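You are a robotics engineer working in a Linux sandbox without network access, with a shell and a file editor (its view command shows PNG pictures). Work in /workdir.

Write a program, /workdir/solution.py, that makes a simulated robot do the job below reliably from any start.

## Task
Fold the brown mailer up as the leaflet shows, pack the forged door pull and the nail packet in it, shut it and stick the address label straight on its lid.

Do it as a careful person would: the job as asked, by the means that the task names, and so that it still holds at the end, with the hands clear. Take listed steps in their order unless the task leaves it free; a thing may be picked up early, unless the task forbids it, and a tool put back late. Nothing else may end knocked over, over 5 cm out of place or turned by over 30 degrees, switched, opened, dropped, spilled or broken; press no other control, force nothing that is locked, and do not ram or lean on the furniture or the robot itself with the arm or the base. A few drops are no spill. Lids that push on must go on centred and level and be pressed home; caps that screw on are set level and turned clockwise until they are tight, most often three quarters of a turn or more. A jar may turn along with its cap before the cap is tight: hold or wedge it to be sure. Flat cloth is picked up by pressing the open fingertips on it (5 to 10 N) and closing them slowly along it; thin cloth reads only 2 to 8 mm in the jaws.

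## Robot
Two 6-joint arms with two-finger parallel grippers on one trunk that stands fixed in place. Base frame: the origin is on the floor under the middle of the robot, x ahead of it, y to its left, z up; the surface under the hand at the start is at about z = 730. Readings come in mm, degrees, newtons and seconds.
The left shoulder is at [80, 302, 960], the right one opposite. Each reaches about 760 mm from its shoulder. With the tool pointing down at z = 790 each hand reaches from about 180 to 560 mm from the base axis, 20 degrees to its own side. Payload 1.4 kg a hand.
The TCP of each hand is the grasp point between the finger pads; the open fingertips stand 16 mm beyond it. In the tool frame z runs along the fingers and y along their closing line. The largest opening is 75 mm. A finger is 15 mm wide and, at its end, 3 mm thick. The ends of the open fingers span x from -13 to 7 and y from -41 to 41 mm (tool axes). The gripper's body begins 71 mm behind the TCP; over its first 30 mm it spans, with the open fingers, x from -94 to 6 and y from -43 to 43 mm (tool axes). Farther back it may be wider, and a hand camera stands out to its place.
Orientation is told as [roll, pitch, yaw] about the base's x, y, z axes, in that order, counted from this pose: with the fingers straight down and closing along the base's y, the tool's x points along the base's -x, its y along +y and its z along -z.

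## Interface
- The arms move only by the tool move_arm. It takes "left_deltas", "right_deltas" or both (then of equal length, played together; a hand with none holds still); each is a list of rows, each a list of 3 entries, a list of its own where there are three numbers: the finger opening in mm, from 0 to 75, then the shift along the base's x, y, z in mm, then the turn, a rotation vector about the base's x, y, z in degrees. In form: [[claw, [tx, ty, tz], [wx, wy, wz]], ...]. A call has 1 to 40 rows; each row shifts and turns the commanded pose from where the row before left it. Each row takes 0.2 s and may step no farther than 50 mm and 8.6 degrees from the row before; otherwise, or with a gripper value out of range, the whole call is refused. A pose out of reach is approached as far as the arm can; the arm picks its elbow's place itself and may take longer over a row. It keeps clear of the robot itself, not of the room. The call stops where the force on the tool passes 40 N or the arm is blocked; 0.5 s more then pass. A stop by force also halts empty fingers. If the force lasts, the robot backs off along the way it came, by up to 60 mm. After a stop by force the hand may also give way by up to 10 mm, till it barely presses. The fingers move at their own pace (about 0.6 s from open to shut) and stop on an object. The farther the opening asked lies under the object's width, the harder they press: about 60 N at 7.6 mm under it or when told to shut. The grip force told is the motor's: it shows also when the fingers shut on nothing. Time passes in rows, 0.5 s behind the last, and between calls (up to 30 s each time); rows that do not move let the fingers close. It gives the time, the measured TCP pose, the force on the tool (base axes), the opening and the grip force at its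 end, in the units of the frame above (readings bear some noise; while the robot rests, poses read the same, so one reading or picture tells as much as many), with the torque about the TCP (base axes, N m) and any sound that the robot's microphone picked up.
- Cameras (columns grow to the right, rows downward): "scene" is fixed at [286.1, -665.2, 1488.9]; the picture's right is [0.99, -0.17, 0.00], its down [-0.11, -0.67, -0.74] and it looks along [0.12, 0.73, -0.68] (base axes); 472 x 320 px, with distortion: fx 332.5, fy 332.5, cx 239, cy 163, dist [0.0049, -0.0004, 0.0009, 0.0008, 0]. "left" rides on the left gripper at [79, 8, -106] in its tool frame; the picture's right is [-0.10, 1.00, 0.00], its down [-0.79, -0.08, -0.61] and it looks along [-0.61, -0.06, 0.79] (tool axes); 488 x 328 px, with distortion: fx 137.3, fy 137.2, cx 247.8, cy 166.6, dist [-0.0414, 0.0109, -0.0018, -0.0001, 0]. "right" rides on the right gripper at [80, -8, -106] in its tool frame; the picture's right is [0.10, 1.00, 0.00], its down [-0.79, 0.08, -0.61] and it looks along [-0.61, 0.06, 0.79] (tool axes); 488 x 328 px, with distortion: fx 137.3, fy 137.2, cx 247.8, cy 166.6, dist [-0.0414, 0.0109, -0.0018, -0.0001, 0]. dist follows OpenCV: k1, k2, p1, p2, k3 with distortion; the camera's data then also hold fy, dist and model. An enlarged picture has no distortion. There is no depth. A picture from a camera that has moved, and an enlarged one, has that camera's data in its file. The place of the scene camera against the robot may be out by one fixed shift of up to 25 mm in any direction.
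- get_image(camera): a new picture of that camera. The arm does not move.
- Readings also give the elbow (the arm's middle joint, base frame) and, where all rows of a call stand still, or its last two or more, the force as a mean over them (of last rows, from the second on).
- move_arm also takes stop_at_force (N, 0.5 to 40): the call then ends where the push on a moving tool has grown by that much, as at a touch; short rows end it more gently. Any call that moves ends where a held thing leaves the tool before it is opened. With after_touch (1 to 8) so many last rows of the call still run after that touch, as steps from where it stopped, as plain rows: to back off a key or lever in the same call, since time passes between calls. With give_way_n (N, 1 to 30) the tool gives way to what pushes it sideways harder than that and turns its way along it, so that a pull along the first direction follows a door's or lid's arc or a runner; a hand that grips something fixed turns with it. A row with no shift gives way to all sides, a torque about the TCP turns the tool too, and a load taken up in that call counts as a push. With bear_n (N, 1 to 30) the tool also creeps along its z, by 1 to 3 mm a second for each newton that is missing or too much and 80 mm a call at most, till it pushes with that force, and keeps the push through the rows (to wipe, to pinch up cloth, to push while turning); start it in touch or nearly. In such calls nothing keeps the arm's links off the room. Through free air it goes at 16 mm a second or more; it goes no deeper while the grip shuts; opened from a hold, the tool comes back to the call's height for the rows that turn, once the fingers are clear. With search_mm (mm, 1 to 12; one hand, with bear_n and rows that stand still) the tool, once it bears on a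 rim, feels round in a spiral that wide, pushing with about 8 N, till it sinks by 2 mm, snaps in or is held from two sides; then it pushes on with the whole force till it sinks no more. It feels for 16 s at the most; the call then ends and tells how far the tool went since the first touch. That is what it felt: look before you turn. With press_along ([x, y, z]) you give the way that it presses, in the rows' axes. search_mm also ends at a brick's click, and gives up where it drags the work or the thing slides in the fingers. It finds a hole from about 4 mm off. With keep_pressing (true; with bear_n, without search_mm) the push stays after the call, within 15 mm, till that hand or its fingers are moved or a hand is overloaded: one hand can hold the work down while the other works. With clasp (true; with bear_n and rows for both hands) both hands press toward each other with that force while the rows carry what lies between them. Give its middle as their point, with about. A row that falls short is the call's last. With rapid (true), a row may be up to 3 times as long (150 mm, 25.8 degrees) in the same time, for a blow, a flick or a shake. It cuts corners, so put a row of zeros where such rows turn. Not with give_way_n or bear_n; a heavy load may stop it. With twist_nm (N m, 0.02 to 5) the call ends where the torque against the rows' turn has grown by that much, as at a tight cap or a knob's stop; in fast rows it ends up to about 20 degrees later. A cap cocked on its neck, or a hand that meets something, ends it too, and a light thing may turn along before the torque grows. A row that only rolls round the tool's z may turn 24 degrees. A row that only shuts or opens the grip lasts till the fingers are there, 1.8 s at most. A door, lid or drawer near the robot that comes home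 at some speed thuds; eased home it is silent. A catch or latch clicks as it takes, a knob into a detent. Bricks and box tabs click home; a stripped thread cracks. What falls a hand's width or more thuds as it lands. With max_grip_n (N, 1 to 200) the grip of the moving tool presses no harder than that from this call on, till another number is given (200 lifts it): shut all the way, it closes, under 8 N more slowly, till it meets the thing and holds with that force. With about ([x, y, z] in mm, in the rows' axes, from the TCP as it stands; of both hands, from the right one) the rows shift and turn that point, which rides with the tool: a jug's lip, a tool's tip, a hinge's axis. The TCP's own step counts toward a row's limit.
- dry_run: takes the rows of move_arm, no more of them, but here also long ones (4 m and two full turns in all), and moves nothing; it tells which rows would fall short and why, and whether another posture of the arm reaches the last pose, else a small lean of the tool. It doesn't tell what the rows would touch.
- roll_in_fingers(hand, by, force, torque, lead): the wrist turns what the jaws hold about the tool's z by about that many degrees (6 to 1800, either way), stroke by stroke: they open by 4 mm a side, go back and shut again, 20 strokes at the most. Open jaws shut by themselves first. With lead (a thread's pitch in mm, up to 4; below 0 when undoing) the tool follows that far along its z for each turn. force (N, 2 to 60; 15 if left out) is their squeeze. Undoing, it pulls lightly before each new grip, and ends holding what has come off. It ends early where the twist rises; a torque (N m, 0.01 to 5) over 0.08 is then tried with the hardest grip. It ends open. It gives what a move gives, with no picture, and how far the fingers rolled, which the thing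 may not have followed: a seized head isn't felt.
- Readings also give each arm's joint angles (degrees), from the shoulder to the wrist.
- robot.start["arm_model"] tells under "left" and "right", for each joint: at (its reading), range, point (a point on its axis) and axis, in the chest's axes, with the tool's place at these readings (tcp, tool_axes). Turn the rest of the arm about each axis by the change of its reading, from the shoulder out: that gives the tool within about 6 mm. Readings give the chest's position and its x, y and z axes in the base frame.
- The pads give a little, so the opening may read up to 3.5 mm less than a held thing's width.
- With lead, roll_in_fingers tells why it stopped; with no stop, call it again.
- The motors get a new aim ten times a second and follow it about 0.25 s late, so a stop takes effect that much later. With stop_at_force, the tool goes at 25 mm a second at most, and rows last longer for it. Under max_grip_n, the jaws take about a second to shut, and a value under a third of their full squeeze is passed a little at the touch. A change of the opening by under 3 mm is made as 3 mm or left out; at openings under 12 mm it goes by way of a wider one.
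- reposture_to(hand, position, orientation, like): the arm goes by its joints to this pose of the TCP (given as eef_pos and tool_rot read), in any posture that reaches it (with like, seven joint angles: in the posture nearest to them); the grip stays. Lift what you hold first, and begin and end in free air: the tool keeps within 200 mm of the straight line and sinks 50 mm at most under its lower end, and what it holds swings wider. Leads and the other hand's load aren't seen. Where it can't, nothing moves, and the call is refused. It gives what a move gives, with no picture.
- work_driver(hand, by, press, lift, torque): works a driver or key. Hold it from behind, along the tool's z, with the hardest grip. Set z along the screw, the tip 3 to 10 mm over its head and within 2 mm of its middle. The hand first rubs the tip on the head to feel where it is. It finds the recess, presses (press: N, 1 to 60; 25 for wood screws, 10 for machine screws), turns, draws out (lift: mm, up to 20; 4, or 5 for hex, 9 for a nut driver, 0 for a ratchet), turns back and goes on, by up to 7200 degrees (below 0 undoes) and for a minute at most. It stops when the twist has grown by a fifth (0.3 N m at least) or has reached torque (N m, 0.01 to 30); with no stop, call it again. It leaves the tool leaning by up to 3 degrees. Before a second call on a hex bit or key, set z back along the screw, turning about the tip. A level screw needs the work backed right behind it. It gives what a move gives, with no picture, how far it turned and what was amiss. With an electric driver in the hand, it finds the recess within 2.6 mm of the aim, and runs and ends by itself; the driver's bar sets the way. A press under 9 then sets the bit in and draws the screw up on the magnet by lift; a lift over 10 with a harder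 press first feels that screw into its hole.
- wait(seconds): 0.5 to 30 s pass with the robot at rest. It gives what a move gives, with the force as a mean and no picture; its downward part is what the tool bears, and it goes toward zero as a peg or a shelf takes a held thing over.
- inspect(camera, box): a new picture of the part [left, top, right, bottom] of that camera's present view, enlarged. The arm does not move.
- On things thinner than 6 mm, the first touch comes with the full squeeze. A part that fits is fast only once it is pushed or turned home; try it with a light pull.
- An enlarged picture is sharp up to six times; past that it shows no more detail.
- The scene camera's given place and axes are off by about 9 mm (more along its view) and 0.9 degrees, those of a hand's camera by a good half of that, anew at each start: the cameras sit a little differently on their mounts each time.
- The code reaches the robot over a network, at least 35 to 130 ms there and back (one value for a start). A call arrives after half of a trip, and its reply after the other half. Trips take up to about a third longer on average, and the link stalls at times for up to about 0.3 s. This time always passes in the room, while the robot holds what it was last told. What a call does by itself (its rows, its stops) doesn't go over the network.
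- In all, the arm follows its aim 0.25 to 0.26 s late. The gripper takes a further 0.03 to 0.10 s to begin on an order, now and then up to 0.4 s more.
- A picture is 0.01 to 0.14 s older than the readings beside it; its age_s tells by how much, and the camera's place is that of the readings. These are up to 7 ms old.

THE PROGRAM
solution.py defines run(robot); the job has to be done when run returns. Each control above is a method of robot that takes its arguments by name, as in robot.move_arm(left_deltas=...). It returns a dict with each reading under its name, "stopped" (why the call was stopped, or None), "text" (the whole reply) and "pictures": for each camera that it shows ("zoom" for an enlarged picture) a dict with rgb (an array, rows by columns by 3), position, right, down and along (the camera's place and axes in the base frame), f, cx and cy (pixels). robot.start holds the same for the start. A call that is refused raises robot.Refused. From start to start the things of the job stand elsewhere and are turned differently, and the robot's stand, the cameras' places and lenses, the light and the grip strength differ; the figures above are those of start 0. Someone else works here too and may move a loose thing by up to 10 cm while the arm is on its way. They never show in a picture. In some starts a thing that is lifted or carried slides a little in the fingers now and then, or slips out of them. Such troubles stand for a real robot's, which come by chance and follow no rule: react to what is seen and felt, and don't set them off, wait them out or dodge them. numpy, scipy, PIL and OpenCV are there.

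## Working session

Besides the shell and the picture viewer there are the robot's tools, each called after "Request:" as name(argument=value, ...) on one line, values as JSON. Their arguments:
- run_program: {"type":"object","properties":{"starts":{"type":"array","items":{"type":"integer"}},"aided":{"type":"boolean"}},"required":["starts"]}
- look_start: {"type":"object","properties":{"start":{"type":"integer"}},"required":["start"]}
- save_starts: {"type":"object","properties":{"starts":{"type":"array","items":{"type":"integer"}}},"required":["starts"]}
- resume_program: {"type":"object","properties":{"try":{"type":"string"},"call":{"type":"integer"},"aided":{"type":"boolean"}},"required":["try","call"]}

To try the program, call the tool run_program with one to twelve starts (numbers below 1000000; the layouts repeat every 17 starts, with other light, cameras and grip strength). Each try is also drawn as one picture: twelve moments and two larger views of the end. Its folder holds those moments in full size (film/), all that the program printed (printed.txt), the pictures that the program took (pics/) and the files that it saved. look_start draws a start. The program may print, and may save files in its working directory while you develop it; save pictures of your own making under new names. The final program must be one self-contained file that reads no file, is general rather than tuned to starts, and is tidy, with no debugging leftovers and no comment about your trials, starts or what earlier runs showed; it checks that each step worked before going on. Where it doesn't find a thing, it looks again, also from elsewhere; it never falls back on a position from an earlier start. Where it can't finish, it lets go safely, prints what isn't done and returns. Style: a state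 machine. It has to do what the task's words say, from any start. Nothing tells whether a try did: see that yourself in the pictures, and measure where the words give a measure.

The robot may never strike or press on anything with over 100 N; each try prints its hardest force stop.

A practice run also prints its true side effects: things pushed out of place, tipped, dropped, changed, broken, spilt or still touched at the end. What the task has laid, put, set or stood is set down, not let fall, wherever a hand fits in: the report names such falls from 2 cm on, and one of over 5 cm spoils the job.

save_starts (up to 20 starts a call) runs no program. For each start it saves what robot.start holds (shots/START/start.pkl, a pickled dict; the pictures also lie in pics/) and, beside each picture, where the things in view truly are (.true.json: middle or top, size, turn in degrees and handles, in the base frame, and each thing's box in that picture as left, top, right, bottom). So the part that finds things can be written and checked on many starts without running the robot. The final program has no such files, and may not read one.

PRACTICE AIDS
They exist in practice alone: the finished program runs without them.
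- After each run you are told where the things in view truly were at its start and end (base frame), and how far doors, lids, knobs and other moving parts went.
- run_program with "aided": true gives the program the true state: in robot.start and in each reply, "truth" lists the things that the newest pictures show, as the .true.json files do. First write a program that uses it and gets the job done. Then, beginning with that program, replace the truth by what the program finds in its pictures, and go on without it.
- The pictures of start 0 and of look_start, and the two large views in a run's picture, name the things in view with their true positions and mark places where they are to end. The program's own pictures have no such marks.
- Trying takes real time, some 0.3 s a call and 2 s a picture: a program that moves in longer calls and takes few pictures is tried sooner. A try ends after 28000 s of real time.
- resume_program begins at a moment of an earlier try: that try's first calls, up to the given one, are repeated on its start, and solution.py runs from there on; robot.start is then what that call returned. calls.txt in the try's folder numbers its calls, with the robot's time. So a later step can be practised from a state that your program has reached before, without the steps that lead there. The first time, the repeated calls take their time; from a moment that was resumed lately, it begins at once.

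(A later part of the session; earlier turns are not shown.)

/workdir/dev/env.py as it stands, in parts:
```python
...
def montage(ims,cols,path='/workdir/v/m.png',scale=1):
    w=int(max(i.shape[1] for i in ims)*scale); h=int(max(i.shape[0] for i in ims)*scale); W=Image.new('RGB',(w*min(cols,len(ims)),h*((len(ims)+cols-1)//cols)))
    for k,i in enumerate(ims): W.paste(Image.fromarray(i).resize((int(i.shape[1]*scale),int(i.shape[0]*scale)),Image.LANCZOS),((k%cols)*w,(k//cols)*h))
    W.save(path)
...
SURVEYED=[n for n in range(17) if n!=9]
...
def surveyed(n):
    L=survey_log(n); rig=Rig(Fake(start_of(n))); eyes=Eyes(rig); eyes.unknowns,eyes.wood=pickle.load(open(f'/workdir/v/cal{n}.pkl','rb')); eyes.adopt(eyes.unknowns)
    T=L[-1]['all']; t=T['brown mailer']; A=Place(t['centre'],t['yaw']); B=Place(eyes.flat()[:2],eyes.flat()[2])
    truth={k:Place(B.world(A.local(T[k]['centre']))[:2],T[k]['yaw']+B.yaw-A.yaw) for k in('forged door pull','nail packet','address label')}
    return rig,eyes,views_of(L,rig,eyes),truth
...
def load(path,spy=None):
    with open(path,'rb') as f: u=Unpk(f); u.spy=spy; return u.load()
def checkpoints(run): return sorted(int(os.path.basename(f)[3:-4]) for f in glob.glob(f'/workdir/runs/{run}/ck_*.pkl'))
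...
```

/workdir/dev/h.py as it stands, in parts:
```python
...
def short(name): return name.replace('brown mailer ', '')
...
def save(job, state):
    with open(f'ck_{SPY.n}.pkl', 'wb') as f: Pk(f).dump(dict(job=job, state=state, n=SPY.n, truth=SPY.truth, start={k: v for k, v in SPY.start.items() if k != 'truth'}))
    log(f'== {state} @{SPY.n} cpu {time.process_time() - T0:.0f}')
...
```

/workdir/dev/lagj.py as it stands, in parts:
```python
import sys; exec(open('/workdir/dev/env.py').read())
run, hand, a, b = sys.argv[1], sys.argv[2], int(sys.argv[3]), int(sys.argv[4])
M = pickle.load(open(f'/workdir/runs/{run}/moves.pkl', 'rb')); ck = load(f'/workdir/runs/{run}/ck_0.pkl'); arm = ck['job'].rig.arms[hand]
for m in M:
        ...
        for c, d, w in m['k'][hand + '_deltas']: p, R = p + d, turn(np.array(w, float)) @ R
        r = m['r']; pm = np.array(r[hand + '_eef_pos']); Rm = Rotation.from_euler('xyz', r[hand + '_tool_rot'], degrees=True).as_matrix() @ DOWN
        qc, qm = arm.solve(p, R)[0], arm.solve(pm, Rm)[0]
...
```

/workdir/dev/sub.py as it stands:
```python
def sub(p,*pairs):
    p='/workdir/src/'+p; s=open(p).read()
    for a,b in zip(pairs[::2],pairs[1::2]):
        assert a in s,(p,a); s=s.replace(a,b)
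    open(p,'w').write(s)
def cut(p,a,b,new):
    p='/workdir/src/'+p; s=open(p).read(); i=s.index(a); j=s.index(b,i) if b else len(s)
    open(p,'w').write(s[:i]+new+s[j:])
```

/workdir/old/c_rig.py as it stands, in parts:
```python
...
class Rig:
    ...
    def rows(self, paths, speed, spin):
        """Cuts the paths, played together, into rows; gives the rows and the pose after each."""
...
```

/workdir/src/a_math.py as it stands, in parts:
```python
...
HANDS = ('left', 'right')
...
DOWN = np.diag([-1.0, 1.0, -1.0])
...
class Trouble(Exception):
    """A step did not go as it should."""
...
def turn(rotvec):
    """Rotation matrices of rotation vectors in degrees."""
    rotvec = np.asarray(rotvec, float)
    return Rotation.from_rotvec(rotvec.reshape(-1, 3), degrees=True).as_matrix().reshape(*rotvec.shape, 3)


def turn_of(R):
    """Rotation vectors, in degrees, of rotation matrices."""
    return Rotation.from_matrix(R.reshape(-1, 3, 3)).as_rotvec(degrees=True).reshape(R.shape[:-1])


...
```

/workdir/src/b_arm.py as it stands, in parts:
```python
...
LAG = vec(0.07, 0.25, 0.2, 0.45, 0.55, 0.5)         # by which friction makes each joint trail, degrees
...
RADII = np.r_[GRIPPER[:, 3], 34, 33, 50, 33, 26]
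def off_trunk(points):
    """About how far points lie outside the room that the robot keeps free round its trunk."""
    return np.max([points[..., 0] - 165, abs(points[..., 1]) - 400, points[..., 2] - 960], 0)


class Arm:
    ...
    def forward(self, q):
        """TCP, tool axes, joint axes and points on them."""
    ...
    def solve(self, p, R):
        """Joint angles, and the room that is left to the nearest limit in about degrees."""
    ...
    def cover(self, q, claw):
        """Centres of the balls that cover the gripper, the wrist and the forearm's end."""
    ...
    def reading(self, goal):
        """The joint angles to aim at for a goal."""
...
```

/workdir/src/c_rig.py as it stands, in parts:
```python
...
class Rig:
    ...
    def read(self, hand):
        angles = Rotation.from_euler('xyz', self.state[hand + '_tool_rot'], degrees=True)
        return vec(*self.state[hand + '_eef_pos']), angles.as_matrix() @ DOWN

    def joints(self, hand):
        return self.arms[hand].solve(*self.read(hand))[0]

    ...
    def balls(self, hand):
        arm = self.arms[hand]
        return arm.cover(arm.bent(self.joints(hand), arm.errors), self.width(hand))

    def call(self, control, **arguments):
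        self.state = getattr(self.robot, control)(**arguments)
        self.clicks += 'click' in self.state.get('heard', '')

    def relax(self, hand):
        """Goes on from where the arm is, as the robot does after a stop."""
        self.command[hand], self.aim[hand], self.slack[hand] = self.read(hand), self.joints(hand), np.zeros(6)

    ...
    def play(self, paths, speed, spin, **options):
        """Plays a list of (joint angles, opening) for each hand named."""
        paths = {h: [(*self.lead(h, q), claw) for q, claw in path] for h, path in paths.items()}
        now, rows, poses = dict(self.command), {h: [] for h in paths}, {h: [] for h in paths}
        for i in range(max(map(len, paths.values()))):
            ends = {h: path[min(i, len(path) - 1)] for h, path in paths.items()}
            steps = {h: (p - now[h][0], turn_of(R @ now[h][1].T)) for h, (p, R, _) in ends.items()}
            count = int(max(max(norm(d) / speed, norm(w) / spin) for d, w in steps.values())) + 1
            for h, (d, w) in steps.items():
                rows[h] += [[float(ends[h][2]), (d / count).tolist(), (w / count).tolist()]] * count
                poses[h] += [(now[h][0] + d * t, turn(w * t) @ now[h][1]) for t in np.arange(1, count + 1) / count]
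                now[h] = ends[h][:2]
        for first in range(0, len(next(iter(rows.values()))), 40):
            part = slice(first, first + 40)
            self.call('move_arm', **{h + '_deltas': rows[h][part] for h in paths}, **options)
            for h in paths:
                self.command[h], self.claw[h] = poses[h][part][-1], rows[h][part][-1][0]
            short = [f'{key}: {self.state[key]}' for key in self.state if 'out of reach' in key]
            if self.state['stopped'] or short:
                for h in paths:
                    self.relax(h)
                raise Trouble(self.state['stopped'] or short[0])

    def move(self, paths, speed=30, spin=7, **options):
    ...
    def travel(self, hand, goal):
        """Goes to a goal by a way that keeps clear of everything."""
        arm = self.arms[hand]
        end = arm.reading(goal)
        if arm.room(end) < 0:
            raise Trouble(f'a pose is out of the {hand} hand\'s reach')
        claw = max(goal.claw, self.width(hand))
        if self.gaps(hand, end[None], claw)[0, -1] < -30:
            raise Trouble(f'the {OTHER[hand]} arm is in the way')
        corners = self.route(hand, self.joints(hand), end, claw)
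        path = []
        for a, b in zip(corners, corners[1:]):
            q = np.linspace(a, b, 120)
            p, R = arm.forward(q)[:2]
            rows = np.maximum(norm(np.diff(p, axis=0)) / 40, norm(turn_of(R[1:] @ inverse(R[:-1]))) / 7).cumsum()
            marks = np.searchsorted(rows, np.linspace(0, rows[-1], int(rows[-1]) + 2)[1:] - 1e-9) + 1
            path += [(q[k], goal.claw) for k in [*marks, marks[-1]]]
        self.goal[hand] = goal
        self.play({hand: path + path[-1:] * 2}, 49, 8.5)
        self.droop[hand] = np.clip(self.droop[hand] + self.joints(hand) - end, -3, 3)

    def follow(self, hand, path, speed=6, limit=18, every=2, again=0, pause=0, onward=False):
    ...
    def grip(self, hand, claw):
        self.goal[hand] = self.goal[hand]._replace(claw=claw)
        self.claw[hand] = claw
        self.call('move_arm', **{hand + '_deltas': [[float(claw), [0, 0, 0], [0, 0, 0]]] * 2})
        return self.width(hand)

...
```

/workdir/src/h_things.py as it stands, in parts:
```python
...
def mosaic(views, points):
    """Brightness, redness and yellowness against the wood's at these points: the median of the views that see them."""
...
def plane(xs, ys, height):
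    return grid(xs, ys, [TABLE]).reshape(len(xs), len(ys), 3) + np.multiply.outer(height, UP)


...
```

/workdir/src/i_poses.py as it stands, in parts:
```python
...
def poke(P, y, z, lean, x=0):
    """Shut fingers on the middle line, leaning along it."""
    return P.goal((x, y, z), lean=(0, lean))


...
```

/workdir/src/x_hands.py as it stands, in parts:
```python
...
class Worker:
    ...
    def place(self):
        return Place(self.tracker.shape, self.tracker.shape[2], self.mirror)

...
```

```bash
cd /workdir && export OMP_NUM_THREADS=1 && cat > dev/drift.py <<'E'
import sys; exec(open('/workdir/dev/env.py').read())
for run in sys.argv[1:]:
  M = pickle.load(open(f'/workdir/runs/{run}/moves.pkl', 'rb'))
  for hand in HANDS:
    out = []; last = 0
    for m in M:
        if hand + '_deltas' in m['k']:
            p, R = m['cmd'][hand]
            for c, d, w in m['k'][hand + '_deltas']: p, R = p + d, turn(np.array(w, float)) @ R
            r = m['r']; pm = np.array(r[hand + '_eef_pos']); Rm = Rotation.from_euler('xyz', r[hand + '_tool_rot'], degrees=True).as_matrix() @ DOWN
            out.append((m['n'], *turn_of(R.T @ Rm), *(pm - p)))
    out = np.array(out); e = out[:, 1:4]
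    med = np.array([np.median(out[max(0, k - 5):k + 6, 1:], 0) for k in range(0, len(out), max(len(out) // 9, 1))])
    print(run, hand, ' '.join(f"{int(out[k * max(len(out) // 9, 1), 0])}:{np.round(m[:3]).astype(int)}".replace('[ ', '[') for k, m in enumerate(med)))
E
python3 dev/drift.py 081_start10 081_start3 081_start5 081_start12
```

```text
081_start10 left 3:[0 0 0] 63:[0 0 0] 104:[7  1 -2] 182:[-3  0  0] 221:[-3  1  0] 263:[-3  0  0] 318:[-3  0  0] 393:[-3  0  0] 432:[-3  0  0] 491:[-3  0  0]
081_start10 right 2:[0 0 0] 60:[0 0 0] 117:[2  0 -1] 154:[0 0 1] 238:[0 0 0] 299:[0 0 0] 348:[0  0 -1] 376:[0 0 0] 443:[0 0 0] 502:[0 0 0]
081_start3 left 3:[0 0 0] 85:[1 0 0] 143:[0 0 0] 242:[-1  0  0] 314:[0 0 0] 382:[0 -1 -1] 519:[0 0 0] 577:[0 0 0] 681:[0 0 0]
081_start3 right 2:[0 0 0] 74:[0 0 0] 138:[0 0 0] 214:[0 0 0] 340:[0 0 0] 429:[0 0 0] 492:[-2 -1  1] 611:[0 0 0] 677:[0 0 0] 742:[0 0 0]
081_start5 left 3:[0 0 0] 90:[0 -1  0] 187:[-1  0  0] 244:[0  0 -1] 341:[0 0 0] 392:[0 0 0] 510:[0 0 0] 564:[0 0 0] 666:[0 0 0] 768:[1 -4  0]
081_start5 right 2:[0 0 0] 81:[0 0 0] 160:[-1  0  0] 263:[0 0 0] 376:[0 0 0] 456:[-1  0  0] 579:[-1  0  0] 652:[0 -1  0] 714:[0 0 0] 791:[1 -1  0]
081_start12 left 3:[0 0 0] 70:[0 0 0] 108:[1 0 0] 150:[2  1 -1] 235:[0 0 0] 284:[0 0 0] 333:[0 0 0] 371:[0 0 0] 468:[0 0 0] 513:[-11   3  37]
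081_start12 right 2:[0 0 0] 95:[0 0 0] 123:[0 0 0] 171:[2 1 0] 215:[0 1 0] 309:[0 0 0] 387:[0 0 0] 426:[0  0 -1] 453:[0 0 0] 514:[0 2 0]
```

```bash
cd /workdir && export OMP_NUM_THREADS=1 && cat > dev/drift2.py <<'E'
import sys; exec(open('/workdir/dev/env.py').read())
run, hand, a, b = sys.argv[1], sys.argv[2], int(sys.argv[3]), int(sys.argv[4])
M = pickle.load(open(f'/workdir/runs/{run}/moves.pkl', 'rb')); arm = load(f'/workdir/runs/{run}/ck_0.pkl')['job'].rig.arms[hand]
usual = set(M[0]['r'])
for m in M:
    if a <= m['n'] <= b and hand + '_deltas' in m['k']:
        p, R = m['cmd'][hand]
        for c, d, w in m['k'][hand + '_deltas']: p, R = p + d, turn(np.array(w, float)) @ R
        r = m['r']; pm = np.array(r[hand + '_eef_pos']); Rm = Rotation.from_euler('xyz', r[hand + '_tool_rot'], degrees=True).as_matrix() @ DOWN
        print(m['n'], turn_of(R.T @ Rm).round(), (pm - p).round(), 'room', round(arm.solve(p, R)[1]), {k: r[k] for k in set(r) - usual} or '', end='; ')
E
python3 dev/drift2.py 081_start10 left 95 185
```

```text
95 [0. 1. 0.] [-5.  2.  4.] room 59 {"left joints allow a turn about the tool's z of": [140.0, -100.0]}; 96 [ 0.  1. -0.] [-2.  1.  4.] room 61 {"left joints allow a turn about the tool's z of": [140.0, -110.0]}; 97 [ 1.  1. -1.] [-2. -0.  7.] room 62 {"left joints allow a turn about the tool's z of": [130.0, -110.0]}; 98 [ 1.  1. -1.] [-3. -2.  8.] room 61 {"left joints allow a turn about the tool's z of": [130.0, -110.0]}; 100 [-1.  0.  0.] [-3.  6. -1.] room 52 {"left joints allow a turn about the tool's z of": [150.0, -90.0]}; 101 [-1.  1. -0.] [-3.  4.  2.] room 52 {"left joints allow a turn about the tool's z of": [150.0, -90.0]}; 102 [ 4.  2. -2.] [-4. -6. 15.] room 55 {"left joints allow a turn about the tool's z of": [150.0, -90.0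]}; 103 [ 7.  1. -2.] [ -1. -14.  21.] room 54 {"left joints allow a turn about the tool's z of": [150.0, -90.0]}; 104 [ 8.  1. -2.] [  0. -19.  24.] room 54 {"left joints allow a turn about the tool's z of": [150.0, -90.0]}; 105 [ 9.  1. -2.] [  1. -22.  26.] room 54 {"left joints allow a turn about the tool's z of": [150.0, -90.0]}; 106 [10.  1. -2.] [  1. -24.  28.] room 54 {"left joints allow a turn about the tool's z of": [150.0, -90.0]}; 107 [11.  1. -2.] [  1. -25.  29.] room 54 {"left joints allow a turn about the tool's z of": [150.0, -90.0]}; 108 [11.  1. -2.] [  1. -27.  30.] room 54 {"left joints allow a turn about the tool's z of": [150.0, -90.0]}; 140 [-0. -1. -0.] [ 5. -0. -1.] room 49 {"left joints allow a turn about the tool's z of": [140.0, -100.0]}; 141 [-0. -0.  0.] [-3.  5. -2.] room 28 {"left joints allow a turn about the tool's z of": [150.0, -100.0]}; 149 [ 1.  0. -1.] [-3.  1.  4.] room 39 {"left joints allow a turn about the tool's z of": [100.0, -140.0]}; 156 [-1.  0. -1.] [-3.  3.  2.] room 45 {"left joints allow a turn about the tool's z of": [100.0, -140.0]}; 157 [ 1.  0. -0.] [-2. -1.  5.] room 45 {"left joints allow a turn about the tool's z of": [100.0, -140.0]}; 158 [ 0. -1.  2.] [ 2.  3. -3.] room 12 {"left joints allow a turn about the tool's z of": [30.0, -80.0]}; 160 [-3. -0.  0.] [-0. 11. -1.] room 32 {"left joints allow a turn about the tool's z of": [140.0, -100.0]}; 161 [-3. -0.  0.] [-0. 11. -1.] room 32 {'left hand out of reach, approached as far as the arm can': "row 1 (row 1: the arm can't take that pose from this posture; short by 0.0 mm and 3.0 degrees)", "left joints allow a turn about the tool's z of": [140.0, -100.0]}; 162 [-4. -1. -1.] [ 4.  3. -3.] room 24 {"left joints allow a turn about the tool's z of": [140.0, -100.0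]}; 165 [-3. -0.  1.] [ 1.  4. -1.] room 20 {"left joints allow a turn about the tool's z of": [140.0, -100.0]}; 172 [-3.  0. -0.] [-2.  3.  1.] room 37 {"left joints allow a turn about the tool's z of": [100.0, -140.0]}; 179 [-3. -0.  0.] [-3.  4. -1.] room 31 {"left joints allow a turn about the tool's z of": [130.0, -110.0]}; 180 [-3.  0.  0.] [-3.  4. -2.] room 32 {"left joints allow a turn about the tool's z of": [130.0, -110.0]}; 181 [-4.  0.  0.] [-4.  7. -3.] room 33 {"left joints allow a turn about the tool's z of": [140.0, -100.0]}; 182 [-4. -0.  1.] [-1.  7. -3.] room 41 {"left joints allow a turn about the tool's z of": [140.0, -100.0]}; 183 [-5. -0.  1.] [-3. 10. -2.] room 48 {"left joints allow a turn about the tool's z of": [150.0, -90.0]}; 184 [-5.  0.  0.] [-4. 12. -2.] room 48 {"left joints allow a turn about the tool's z of": [150.0, -90.0]}; 
```

```bash
cd /workdir && export OMP_NUM_THREADS=1 && python3 - <<'E'
exec(open('/workdir/dev/sub.py').read())
sub('c_rig.py', """        self.clicks += 'click' in self.state.get('heard', '')
""", """        self.clicks += 'click' in self.state.get('heard', '')
        return self.state['stopped'] or next((key for key in self.state if 'out of reach' in key), None)
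""", """            self.call('move_arm', **{h + '_deltas': rows[h][part] for h in paths}, **options)
""", """            stop = self.call('move_arm', **{h + '_deltas': rows[h][part] for h in paths}, **options)
""", """            short = [f'{key}: {self.state[key]}' for key in self.state if 'out of reach' in key]
            if self.state['stopped'] or short:
                for h in paths:
                    self.relax(h)
                raise Trouble(self.state['stopped'] or short[0])
""", """            if stop:
                for h in paths:
                    self.relax(h)
                raise Trouble(stop)
""", """        self.droop[hand] = np.clip(self.droop[hand] + self.joints(hand) - end, -3, 3)
""", """        self.droop[hand] = self.droop[hand] + self.joints(hand) - end
        if abs(self.droop[hand]).max() > MOST_DROOP:
            self.droop[hand] = np.zeros(6)
            self.command[hand] = arm.forward(self.joints(hand) + LAG * self.slack[hand])[:2]
""", """        self.call('move_arm', **{hand + '_deltas': [[float(claw), [0, 0, 0], [0, 0, 0]]] * 2})
""", """        if self.call('move_arm', **{hand + '_deltas': [[float(claw), [0, 0, 0], [0, 0, 0]]] * 2}):
            self.relax(hand)
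""", """    def call(self, control, **arguments):
""", """    def call(self, control, **arguments):
        \"\"\"Gives the reason if the call has been cut short.\"\"\"
""")
sub('b_arm.py', "FLEX = ", "MOST_DROOP = 2.5                                    # a joint that rests farther off has been given another aim\nFLEX = ")
E
cat > /tmp/dr.py <<'E'
exec(open('/workdir/dev/env.py').read())
for s in (3,5,7,12):
    r=f'081_start{s}'; print(s,[[round(abs(load(f'/workdir/runs/{r}/ck_{n}.pkl')['job'].rig.droop[h]).max(),1) for h in HANDS] for n in checkpoints(r)[1:]].__repr__().replace('np.float64','').replace('(','').replace(')','').replace(', ',' '))
E
python3 /tmp/dr.py; ./tr 081_start12 478 530 | cut -c1-2600; ./tr 081_start14 120 200 | cut -c1-1800
```

```text
3 [[0.4 0.3] [0.4 0.5] [0.3 0.9] [0.5 0.8] [0.7 0.5] [0.9 0.6] [0.6 1.2] [1.3 0.5] [0.8 0.5] [0.8 0.4] [0.8 0.6] [1.1 0.4] [0.8 0.4] [1.4 0.3] [1.0 0.6] [1.9 0.5] [0.7 0.6] [1.7 0.8]]
5 [[0.3 0.3] [0.7 0.2] [0.6 0.2] [0.6 0.2] [0.3 0.3] [0.4 0.6] [1.1 0.7] [1.0 0.4] [0.9 1.3] [1.5 0.8] [1.4 0.9] [1.9 1.1] [1.6 0.8] [2.0 1.0] [2.3 0.8] [3.0 0.6] [3.0 0.5] [3.0 0.8] [3.0 0.6]]
7 [[0.3 0.3] [0.3 0.3] [0.4 0.5] [0.7 0.8] [0.5 0.2] [0.7 0.2] [0.6 0.3] [1.0 0.8] [0.4 0.4] [0.3 0.7] [0.4 0.5] [0.4 0.8] [0.5 1.1] [0.5 0.4] [0.5 0.4] [0.6 0.3] [0.6 0.5] [1.7 1.1]]
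12 [[0.7 0.4] [0.8 0.4] [0.6 0.5] [0.7 0.7] [0.9 0.4] [0.4 0.7] [0.8 1.1] [1.1 0.3] [0.7 0.9] [0.9 0.6] [1.3 1.1] [1.6 1.4] [1.4 1.7]]
#479 watch (379,43,-90) fr91 ba89 tu5 fe+90 be+90 o+90 t+92 i+87 fe-90 be-90 o-89 t-92 i-87 ERR [-1.6 -2.3 0.1] 0.72 BAD;480 views_of:189/face:73 lF[0 0 3] g75.0 rF[2 2 1] g75.0;482 views_of:189/face:73 lF[-3 -2 0] g75.0 rF[1 2 0] g75.0;484 transfer:260/retire:171 lF[-2 -2 0] g75.0 rF[-3 3 -2] g75.0;grasp [0. 180. 0. 0.] 15.505916605727535;485 pack:535/transfer:271 lF[5 -5 1] g75.0 rF[0 1 0] g75.0 stopped in row 28 (left hand): the arm was blocked (forearm on something outside); the commanded pose is now the measured one;TROUBLE pack stopped in row 28 (left hand): the arm was blocked (forearm on something outside); the commanded pose is now the measured one;486 let_go:84 lF[-1 -13 0] g75.0 rF[0 0 0] g75.0;487 let_go:84 lF[-1 -11 0] g75.0 rF[4 -5 2] g75.0;== pack @487 cpu 131;488 watch:66/face:73 lF[0 -10 0] g75.0 rF[1 0 1] g75.0;489 watch:66/face:73 lF[-5 -1 -1] g75.0 rF[2 0 -1] g75.0;#491 watch (379,43,-90) fr91 ba89 tu5 fe+90 be+90 o+90 t+92 i+87 fe-90 be-90 o-89 t-92 i-87 ERR [-0.6 -1.7 0.8] 0.75;492 views_of:189/face:73 lF[2 -3 3] g75.0 rF[-1 0 1] g75.0 stopped in row 14 (left hand): the arm was blocked (forearm on something outside); the commanded pose is now the measured one;493 face:75/retire:171 lF[3 -2 2] g75.0 rF[0 1 1] g75.0;494 views_of:189/face:76 lF[4 -1 2] g75.0 rF[0 0 0] g75.0 stopped in row 3 (left hand): the arm was blocked (forearm on something outside); the commanded pose is now the measured one;TROUBLE pack stopped in row 3 (left hand): the arm was blocked (forearm on something outside); the commanded pose is now the measured one;495 let_go:84 lF[-6 -11 3] g75.0 rF[-1 1 -1] g75.0;496 let_go:84 lF[-5 -10 2] g75.0 rF[1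 -1 1] g75.0;== pack @496 cpu 131;497 watch:66/face:73 lF[6 1 1] g75.0 rF[0 0 2] g75.0;498 watch:66/face:73 lF[2 1 0] g75.0 rF[0 0 -3] g75.0;#500 watch (379,43,-90) fr91 ba90 tu5 fe+90 be+90 o+90 t+92 i+87 fe-90 be-90 o-89 t-92 i-87 ERR [-0.8 -1.7 0.7] 0.73;501 views_of:189/face:73 lF[3 -2 3] g75.0 rF[0 0 0] g75.0 stopped in row 14 (left hand): the arm was blocked (forearm on something outside); the commanded pose is now the measured one;502 face:75/retire:171 lF[4 -2 3] g75.0 rF[0 1 0] g75.0;503 views_of:189/face:76 lF[6 -1 2] g75.0 rF[0 0 0] g75.0 stopped in row 3 (left hand): the arm was blocked (forearm on something outside); the commanded pose is now the measured one;TROUBLE pack stopped in row 3 (left hand): the arm was blocked (forearm on something outside); the commanded pose is now the measured one;504 let_go:84 lF[-1 -5 4] g75.0 rF[-2 2 -1] g75.0;505 let_go:84 lF[0 -3 0] g75.0 rF[2 -1 0] g75.0;== pack @505 cpu 1
#121 watch (317,118,-7) li18 ERR [0.8 -1.3 -0. ] 0.71;122 front_wall:369/approach:168 lF[4 0 1] g75.0 rF[0 0 4] g0.0;TROUBLE front_wall right hand out of reach, approached as far as the arm can: row 7 (row 7: the arm would meet the robot's body; short by 3.0 mm and 1.0 degrees);123 let_go:84 lF[0 -1 0] g75.0 rF[0 1 4] g0.0;124 let_go:84 lF[-2 -1 -1] g75.0 rF[-2 0 4] g0.0;== front_wall @124 cpu 36;125 watch:66/face:73 lF[-1 -1 0] g75.0 rF[1 0 -3] g75.0;126 watch:66/face:73 lF[-1 -1 -2] g75.0 rF[0 0 -4] g75.0;#129 watch (317,118,-7) li18 ERR [0.2 -1.4 -0.1] 0.73;130 front_wall:369/approach:168 lF[-2 -1 -1] g75.0 rF[1 1 3] g0.0;TROUBLE front_wall right hand out of reach, approached as far as the arm can: row 6 (row 6: the arm would meet the robot's body; short by 7.0 mm and 2.0 degrees);131 let_go:84 lF[-1 -1 1] g75.0 rF[1 1 4] g0.0;132 let_go:84 lF[0 -2 1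] g75.0 rF[-4 -2 4] g0.0;133 let_go:86 lF[-1 0 1] g75.0 rF[3 2 -4] g0.0;== front_wall @133 cpu 37;134 watch:66/face:73 lF[-2 0 0] g75.0 rF[2 1 -2] g75.0;135 watch:66/face:73 lF[5 1 2] g75.0 rF[0 0 -3] g75.0;#138 watch (317,118,-7) li18 ERR [0.4 -1.7 -0.2] 0.73;139 front_wall:369/approach:168 lF[5 1 1] g75.0 rF[1 1 4] g0.0;TROUBLE front_wall right hand out of reach, approached as far as the arm can: row 8 (row 8: the arm would meet the robot's body; short by 14.0 mm and 6.0 degrees);TROUBLE #139 front_wall: right hand out of reach, approached as far as the arm can: row 8 (row 8: the arm would meet the robot's body; short by 14.0 mm and 6.0 degrees) [('step', 712), ('front_wall', 369), ('approach', 168)];
```

```bash
cd /workdir && cat src/g_eyes.py | sed -n '/def vantage/,/^    def [a-uw-z]/p'; cat src/h_things.py; python3 -c "
from PIL import Image
import glob
a=[Image.open(sorted(glob.glob(f'/workdir/runs/081_start{s}/film/*.png'))[-1]).convert('RGB') for s in (12,14)]
W=Image.new('RGB',(sum(i.width for i in a),a[0].height)); W.paste(a[0],(0,0)); W.paste(a[1],(a[0].width,0)); print(W.size); W.save('/workdir/v/m.png')"
```

```text
    def vantage(self, hand, target, far, side, high=55):
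        """A free pose from which a hand's camera sees a point, from about this azimuth and elevation."""
        arm = self.rig.arms[hand]
        options = grid(span(90, 15), span(24, 8), span(180, 20), (0.82, 1, 1.2))
        sight = Rz(side + options[:, 0]) @ Ry(90 - high - options[:, 1])
        R = sight @ Rz(options[:, 2]) @ DOWN @ Ry(14)
        p = target + far * options[:, 3:] * sight[..., 2] - R @ vec(80, 0, -106)
        q, room = arm.solve(p, R)
        cost = (norm(options[:, :2] / (30, 12)) + 5 * abs(options[:, 3] - 1) + norm(q - self.rig.joints(hand)) / 150
                + (20 - room).clip(0) / 8)
        order = np.nonzero(room > 10)[0][np.argsort(cost[room > 10])]
        for first in range(0, len(order), 200):
            some = order[first:first + 200]
            for k in some[self.rig.gaps(hand, q[some], 75).min(-1) > 3][:1]:
                return Goal(p[k], R[k], 75, ZERO, ZERO)
        raise Trouble(f'no place for the {hand} hand to look from')

    def on_blank(self, view):


# ---------------------------------------------------------------- finding the other things

# A patch is a level rounded rectangle on a thing: its middle, its half sizes, the radius added to them, the mix
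# of brightness, redness and yellowness that is about 1 more inside it, and its sides (-x, +x, -y, +y) that show.
Patch = namedtuple('Patch', 'middle half radius mix sides')
# A thing has patches, the least score that counts, the weakest side's part in that score, and a bounding box.
Thing = namedtuple('Thing', 'patches least strict low high')
WHOLE_BENCH = (420, 0), (260, 540)
THINGS = {
    'pull': Thing([Patch((-48, 0, 3), (0, 0), 14, (-2, 0, 0), (0, 2, 3)), Patch((48, 0, 3), (0, 0), 14, (-2, 0, 0), (1, 2, 3)),
                   Patch((0, 0, 21), (40, 0), 5, (-2, 0, 0), (2, 3))], 0.55, 0, (-67, -15, 0), (67, 15, 30)),
    'packet': Thing([Patch((0, 0, 18), (37.5, 18), 0, (2.5, -8, 3), (0, 1, 2, 3))], 0.56, 0.5, (-38, -18, 0), (38, 18, 18)),
    'label': Thing([Patch((0, 0, 75), (44.5, 22.5), 0, (1.3, -1, -1), (0, 1, 2, 3)),
                    Patch((0, 60, 75), (59, 56), 0, (-0.5, -2, -2), (0, 1, 3))], 0.4, 0, (-60, -23, 0), (60, 120, 76)),
    'held label': Thing([Patch((0, 0, 0), (37.3, 22.5), 0, (0.5, -3, -2), (0, 1, 2, 3))], 0.3, 0, None, None),
    'stuck label': Thing([Patch((0, 0, 0), (44.5, 22.5), 0, (0.5, -3, -2), (0, 1, 2, 3))], 0.5, 0, None, None)}
THINGS['boxed packet'] = THINGS['packet']
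THINGS['boxed pull'] = THINGS['pull']._replace(patches=[patch._replace(mix=(0, -2, -2)) for patch in THINGS['pull'].patches])


def mosaic(views, points):
    """Brightness, redness and yellowness against the wood's at these points: the median of the views that see them."""
    layers = []
    for view in views:
        seen = sample(np.dstack([view.light, view.red, view.yellow, view.depth]), view.pixels(points))
        sight = view.position - points
        far = norm(sight)
        good = (seen[..., 3] > far) & (far < 650) & (sight[..., 2] > 0.3 * far)
        layers.append(np.where(good[..., None], seen[..., :3] - view.wood, np.nan))
    layers = np.sort(layers, 0)
    count = np.isfinite(layers).sum(0)
    return np.take_along_axis(layers, np.stack([(count - 1) // 2, count // 2]), 0).mean(0)


def plane(xs, ys, height):
    return grid(xs, ys, [TABLE]).reshape(len(xs), len(ys), 3) + np.multiply.outer(height, UP)


def open_bench(views, xs, ys):
    """From 0 to 1: how far what lies round each of these points looks like the bench or like card."""
    light, red, yellow = np.moveaxis(mosaic(views, plane(xs, ys, 0)), -1, 0)
    plain = (red + yellow > -0.06) & (red < 0.16) & (light > -0.65) & (light < 0.3)
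    share, seen = (ndimage.gaussian_filter(1.0 * cells, 40 / (xs[1] - xs[0])) for cells in (plain, np.isfinite(light)))
    return np.clip((share / seen.clip(0.01) - 0.45) / 0.25, 0, 1)


def find(views, name, xs, ys, yaws, floor=0, weight=1):
    """The place among these that looks most like a thing, and how well it does, from 0 to 1."""
    patches, strict, cell = THINGS[name].patches, THINGS[name].strict, xs[1] - xs[0]
    images = [mosaic(views, plane(xs, ys, floor + patch.middle[2])) @ patch.mix for patch in patches]
    scores, weakest = np.zeros((len(yaws), len(xs), len(ys))), np.ones((len(yaws), len(xs), len(ys)))
    for patch, image in zip(patches, images):
        seen, image = np.isfinite(image).astype(np.float32), np.nan_to_num(image).astype(np.float32)
        offsets = span(norm(vec(*patch.middle[:2])) + norm(vec(*patch.half)) + patch.radius + 12, cell)
        for score, least, yaw in zip(scores, weakest, yaws):
            local = (plane(offsets, offsets, 0) @ Rz(yaw) - patch.middle)[..., :2]
            beyond = abs(local) - patch.half
            outside = norm(beyond.clip(0)) + beyond.max(-1).clip(None, 0) - patch.radius
            band = outside * np.exp(-0.5 * (outside / (1.5 + cell)) ** 2)
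            side = np.where(beyond[..., 0] > beyond[..., 1], local[..., 0] > 0, 2 + (local[..., 1] > 0))
            for k in patch.sides:
                kernels = [(sign * band * (side == k)).clip(0).astype(np.float32) for sign in (-1, 1)]
                (inner, a), (outer, b) = ([cv2.filter2D(values, -1, kernel / kernel.sum(), borderType=cv2.BORDER_CONSTANT)
                                           for values in (image, seen)] for kernel in kernels)
                contrast, share = np.tanh(inner / a.clip(0.01) - outer / b.clip(0.01)), np.minimum(a, b)
                score += contrast * share
                np.minimum(least, 0.5 + (contrast - 0.5) * share, out=least)
    scores = weight * ((1 - strict) * scores / sum(len(patch.sides) for patch in patches) + strict * weakest)
    turned, i, j = np.unravel_index(scores.argmax(), scores.shape)
    return Place((xs[i], ys[j]), yaws[turned]), scores.max()


def seek(views, name, middle, reach):
    """Searches a part of the bench for a thing; gives its place, or None."""
    xs, ys = (at + span(far, 4) for at, far in zip(middle, reach))
    turns, weight = (360, 1) if name == 'label' else (180, open_bench(views, xs, ys))
    rough, score = find(views, name, xs, ys, np.arange(0, turns, 7.5), weight=weight)
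    if score < THINGS[name].least:
        return None
    xs, ys = (at + span(140 if name == 'label' else 85, 1) for at in rough.xy)
    return find(views, name, xs, ys, rough.yaw + span(8, 1))[0]


def outline_of(name, place):
    """Points that fill a thing."""
    low, high = THINGS[name].low, THINGS[name].high
    return place.world(grid(*[np.linspace(a, b, int((b - a) / 9) + 2) for a, b in zip(low, high)]))


def furniture(views, feeder):
    """Points that fill whatever stands at the back of the bench. It is taken to rise steeply from its foot."""
    cells = plane(np.arange(480, 820, 5), np.arange(-650, 650, 5), 0)
    _, red, yellow = np.moveaxis(mosaic(views, cells), -1, 0)
    foreign = (red + yellow < -0.17) & (norm(feeder.local(cells)[..., :2] - (0, 85)) > 150)
    behind = np.maximum.accumulate(ndimage.binary_opening(foreign, np.ones((3, 9))), 0).cumsum(0) * 5.0
    return np.concatenate([cells[(behind > 0) & (behind > z / 2)] + z * UP for z in range(0, 340, 12)])


def near_edge(views):
    """The x at which the bench begins."""
    xs = np.arange(330, 130, -4)
    seen = mosaic(views, plane(xs, np.r_[-480:-200:8, 250:530:8], 0))
    wooden = (norm(seen[..., 1:]) < 0.05) & (abs(seen[..., 0] - seen[:5, :, 0].mean(0)) < 0.25)
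    share = wooden.sum(1) / np.maximum(np.isfinite(seen[..., 0]).sum(1), 1)
    return xs[np.minimum.accumulate(share > 0.6 * share[:8].mean()).sum() - 1]
(1280, 400)
```

View /workdir/v/m.png

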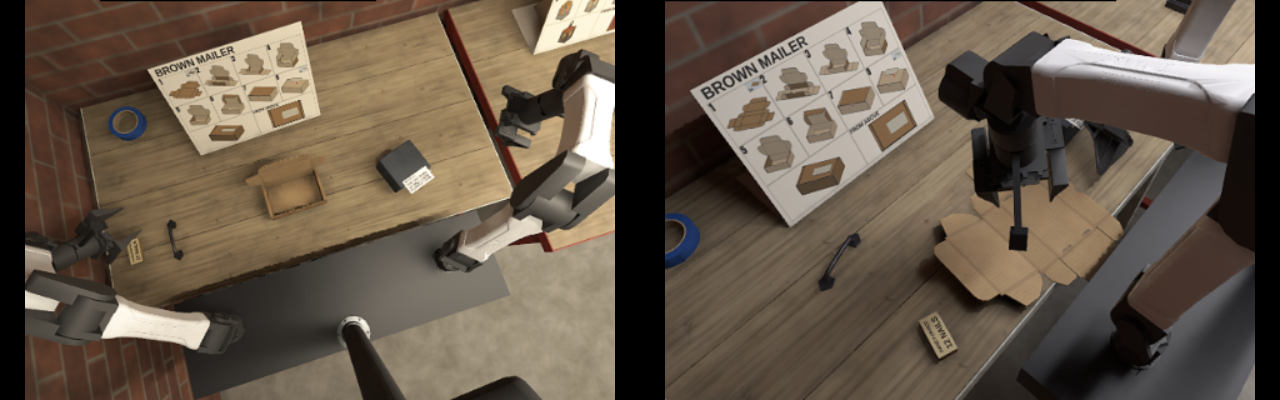

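```bash
cd /workdir && export OMP_NUM_THREADS=1 && cat > /tmp/w.py <<'E'
exec(open('/workdir/dev/env.py').read())
M = pickle.load(open('/workdir/runs/081_start12/moves.pkl', 'rb')); job = load('/workdir/runs/081_start12/ck_487.pkl')['job']; rig = job.rig
for m in M:
    if m['n'] in (485, 492): rig.state = m['r']; b = rig.balls('left'); print(m['n'], m['r']['left_elbow'], (b[:, 1] + RADII)[-6:], b[-3:])
ims = []
for n in SURVEYED:
    rig, eyes, V, T = surveyed(n)
    xs, ys = np.arange(150, 820, 6), np.arange(-900, 900, 6)
    m = mosaic(V, plane(xs, ys, 0))
    im = np.dstack([128 + 100 * m[..., 0], 128 + 500 * m[..., 1], 128 + 500 * m[..., 2]]); im = np.nan_to_num(im).clip(0, 255).astype(np.uint8)[::-1, ::-1].copy()
    for y in (-600, 600): im[:, int((900 - y) / 6)][::3] = 255
    cv2.putText(im, str(n), (3, 12), 0, .4, (255, 255, 0)); ims.append(im)
montage(ims, 4, scale=1.15)
E
python3 /tmp/w.py
```

```text
485 [187.0, 442.9, 1161.1] [505.9 644.3 694.7 670.1 598.9 550.7] [[ 354.   620.1 1065.8]
 [ 304.2  565.9 1094.6]
 [ 266.4  524.7 1116.4]]
492 [191.1, 448.1, 1155.9] [502.5 643.3 693.6 672.6 602.2 554.6] [[ 354.   622.6 1049.9]
 [ 305.3  569.2 1081.8]
 [ 268.4  528.6 1106. ]]
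```

View /workdir/v/m.png

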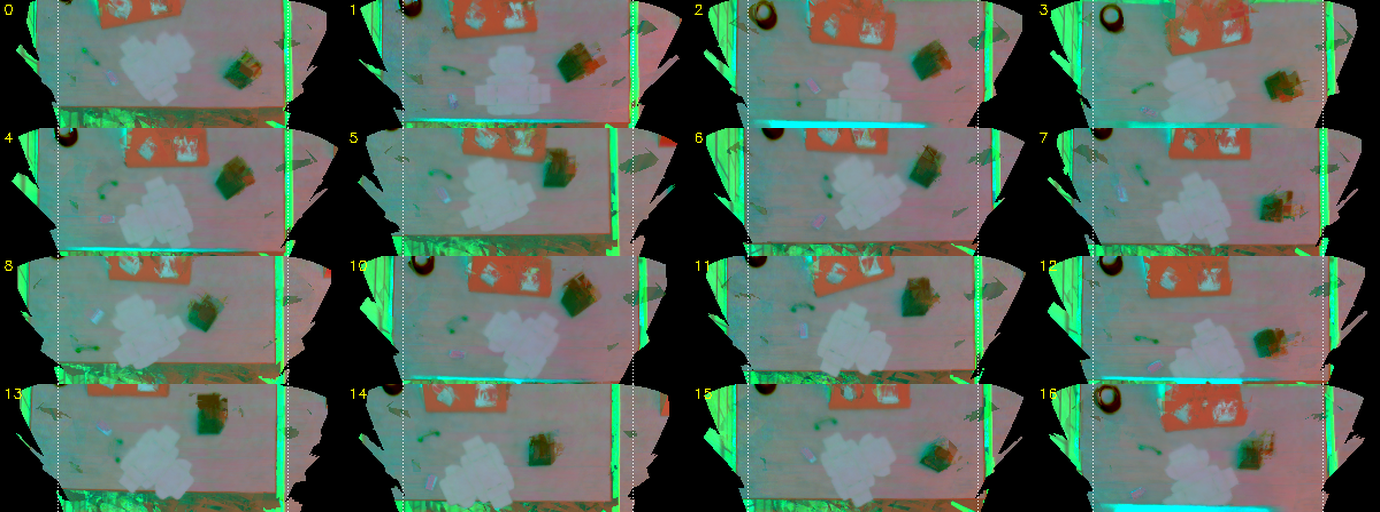

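```bash
cd /workdir && export OMP_NUM_THREADS=1 && cat > /tmp/w.py <<'E'
exec(open('/workdir/dev/env.py').read())
M = pickle.load(open('/workdir/runs/081_start14/moves.pkl', 'rb')); job = load('/workdir/runs/081_start14/ck_124.pkl')['job']; rig = job.rig; arm = rig.arms['right']
for m in M:
    if m['n'] in (122, 130, 139):
        rig.state = m['r']; q = rig.joints('right'); b = arm.cover(q, 0); g = off_trunk(b) - RADII; k = np.argsort(g)[:3]
        print(m['n'], len(m['k']['right_deltas']), q, m['r']['right_eef_pos'], m['r']['right_elbow'], [(int(i), b[i].round(), RADII[i], g[i].round()) for i in k]); print(b[-5:].round().tolist())
P = job.place(); q = arm.reading(poke(P, -135, 40, -55, x=24)); print(q, arm.cover(q, 0)[-5:].round().tolist(), job.mirror, arm.range.tolist())
E
python3 /tmp/w.py
```

```text
122 13 [ 32.1  30.  144.5 -35.8  52.2  60.2] [276.3, -8.1, 799.0] [188.9, -219.0, 1187.9] [(18, array([178., -88., 878.]), np.float64(19.0), np.float64(-6.0)), (22, array([ 240., -187., 1016.]), np.float64(33.0), np.float64(42.0)), (21, array([ 262., -173.,  942.]), np.float64(50.0), np.float64(47.0))]
[[300.0, -149.0, 895.0], [345.0, -121.0, 941.0], [262.0, -173.0, 942.0], [240.0, -187.0, 1016.0], [223.0, -198.0, 1073.0]]
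130 11 [ 31.3  31.  144.8 -36.9  52.1  59.9] [278.8, -12.3, 794.8] [193.1, -219.0, 1185.9] [(18, array([180., -92., 873.]), np.float64(19.0), np.float64(-4.0)), (22, array([ 241., -190., 1013.]), np.float64(33.0), np.float64(43.0)), (21, array([ 262., -177.,  938.]), np.float64(50.0), np.float64(47.0))]
[[301.0, -153.0, 890.0], [346.0, -126.0, 936.0], [262.0, -177.0, 938.0], [241.0, -190.0, 1013.0], [225.0, -199.0, 1070.0]]
139 11 [ 30.2  31.4 145.4 -38.4  51.   56.5] [280.2, -17.5, 793.1] [195.9, -221.1, 1185.0] [(18, array([ 180., -100.,  866.]), np.float64(19.0), np.float64(-4.0)), (22, array([ 242., -194., 1011.]), np.float64(33.0), np.float64(44.0)), (21, array([ 262., -182.,  935.]), np.float64(50.0), np.float64(47.0))]
[[302.0, -159.0, 889.0], [347.0, -132.0, 935.0], [262.0, -182.0, 935.0], [242.0, -194.0, 1011.0], [227.0, -203.0, 1068.0]]
[ 29.6  33.9 147.9 -45.9  50.6  51.4] [[296.0, -166.0, 879.0], [339.0, -141.0, 928.0], [253.0, -191.0, 924.0], [238.0, -199.0, 1001.0], [227.0, -205.0, 1060.0]] -1 [[-148.0, 173.0], [-88.0, 118.0], [2.0, 175.0], [-88.0, 88.0], [2.0, 178.0], [-118.0, 118.0]]
```

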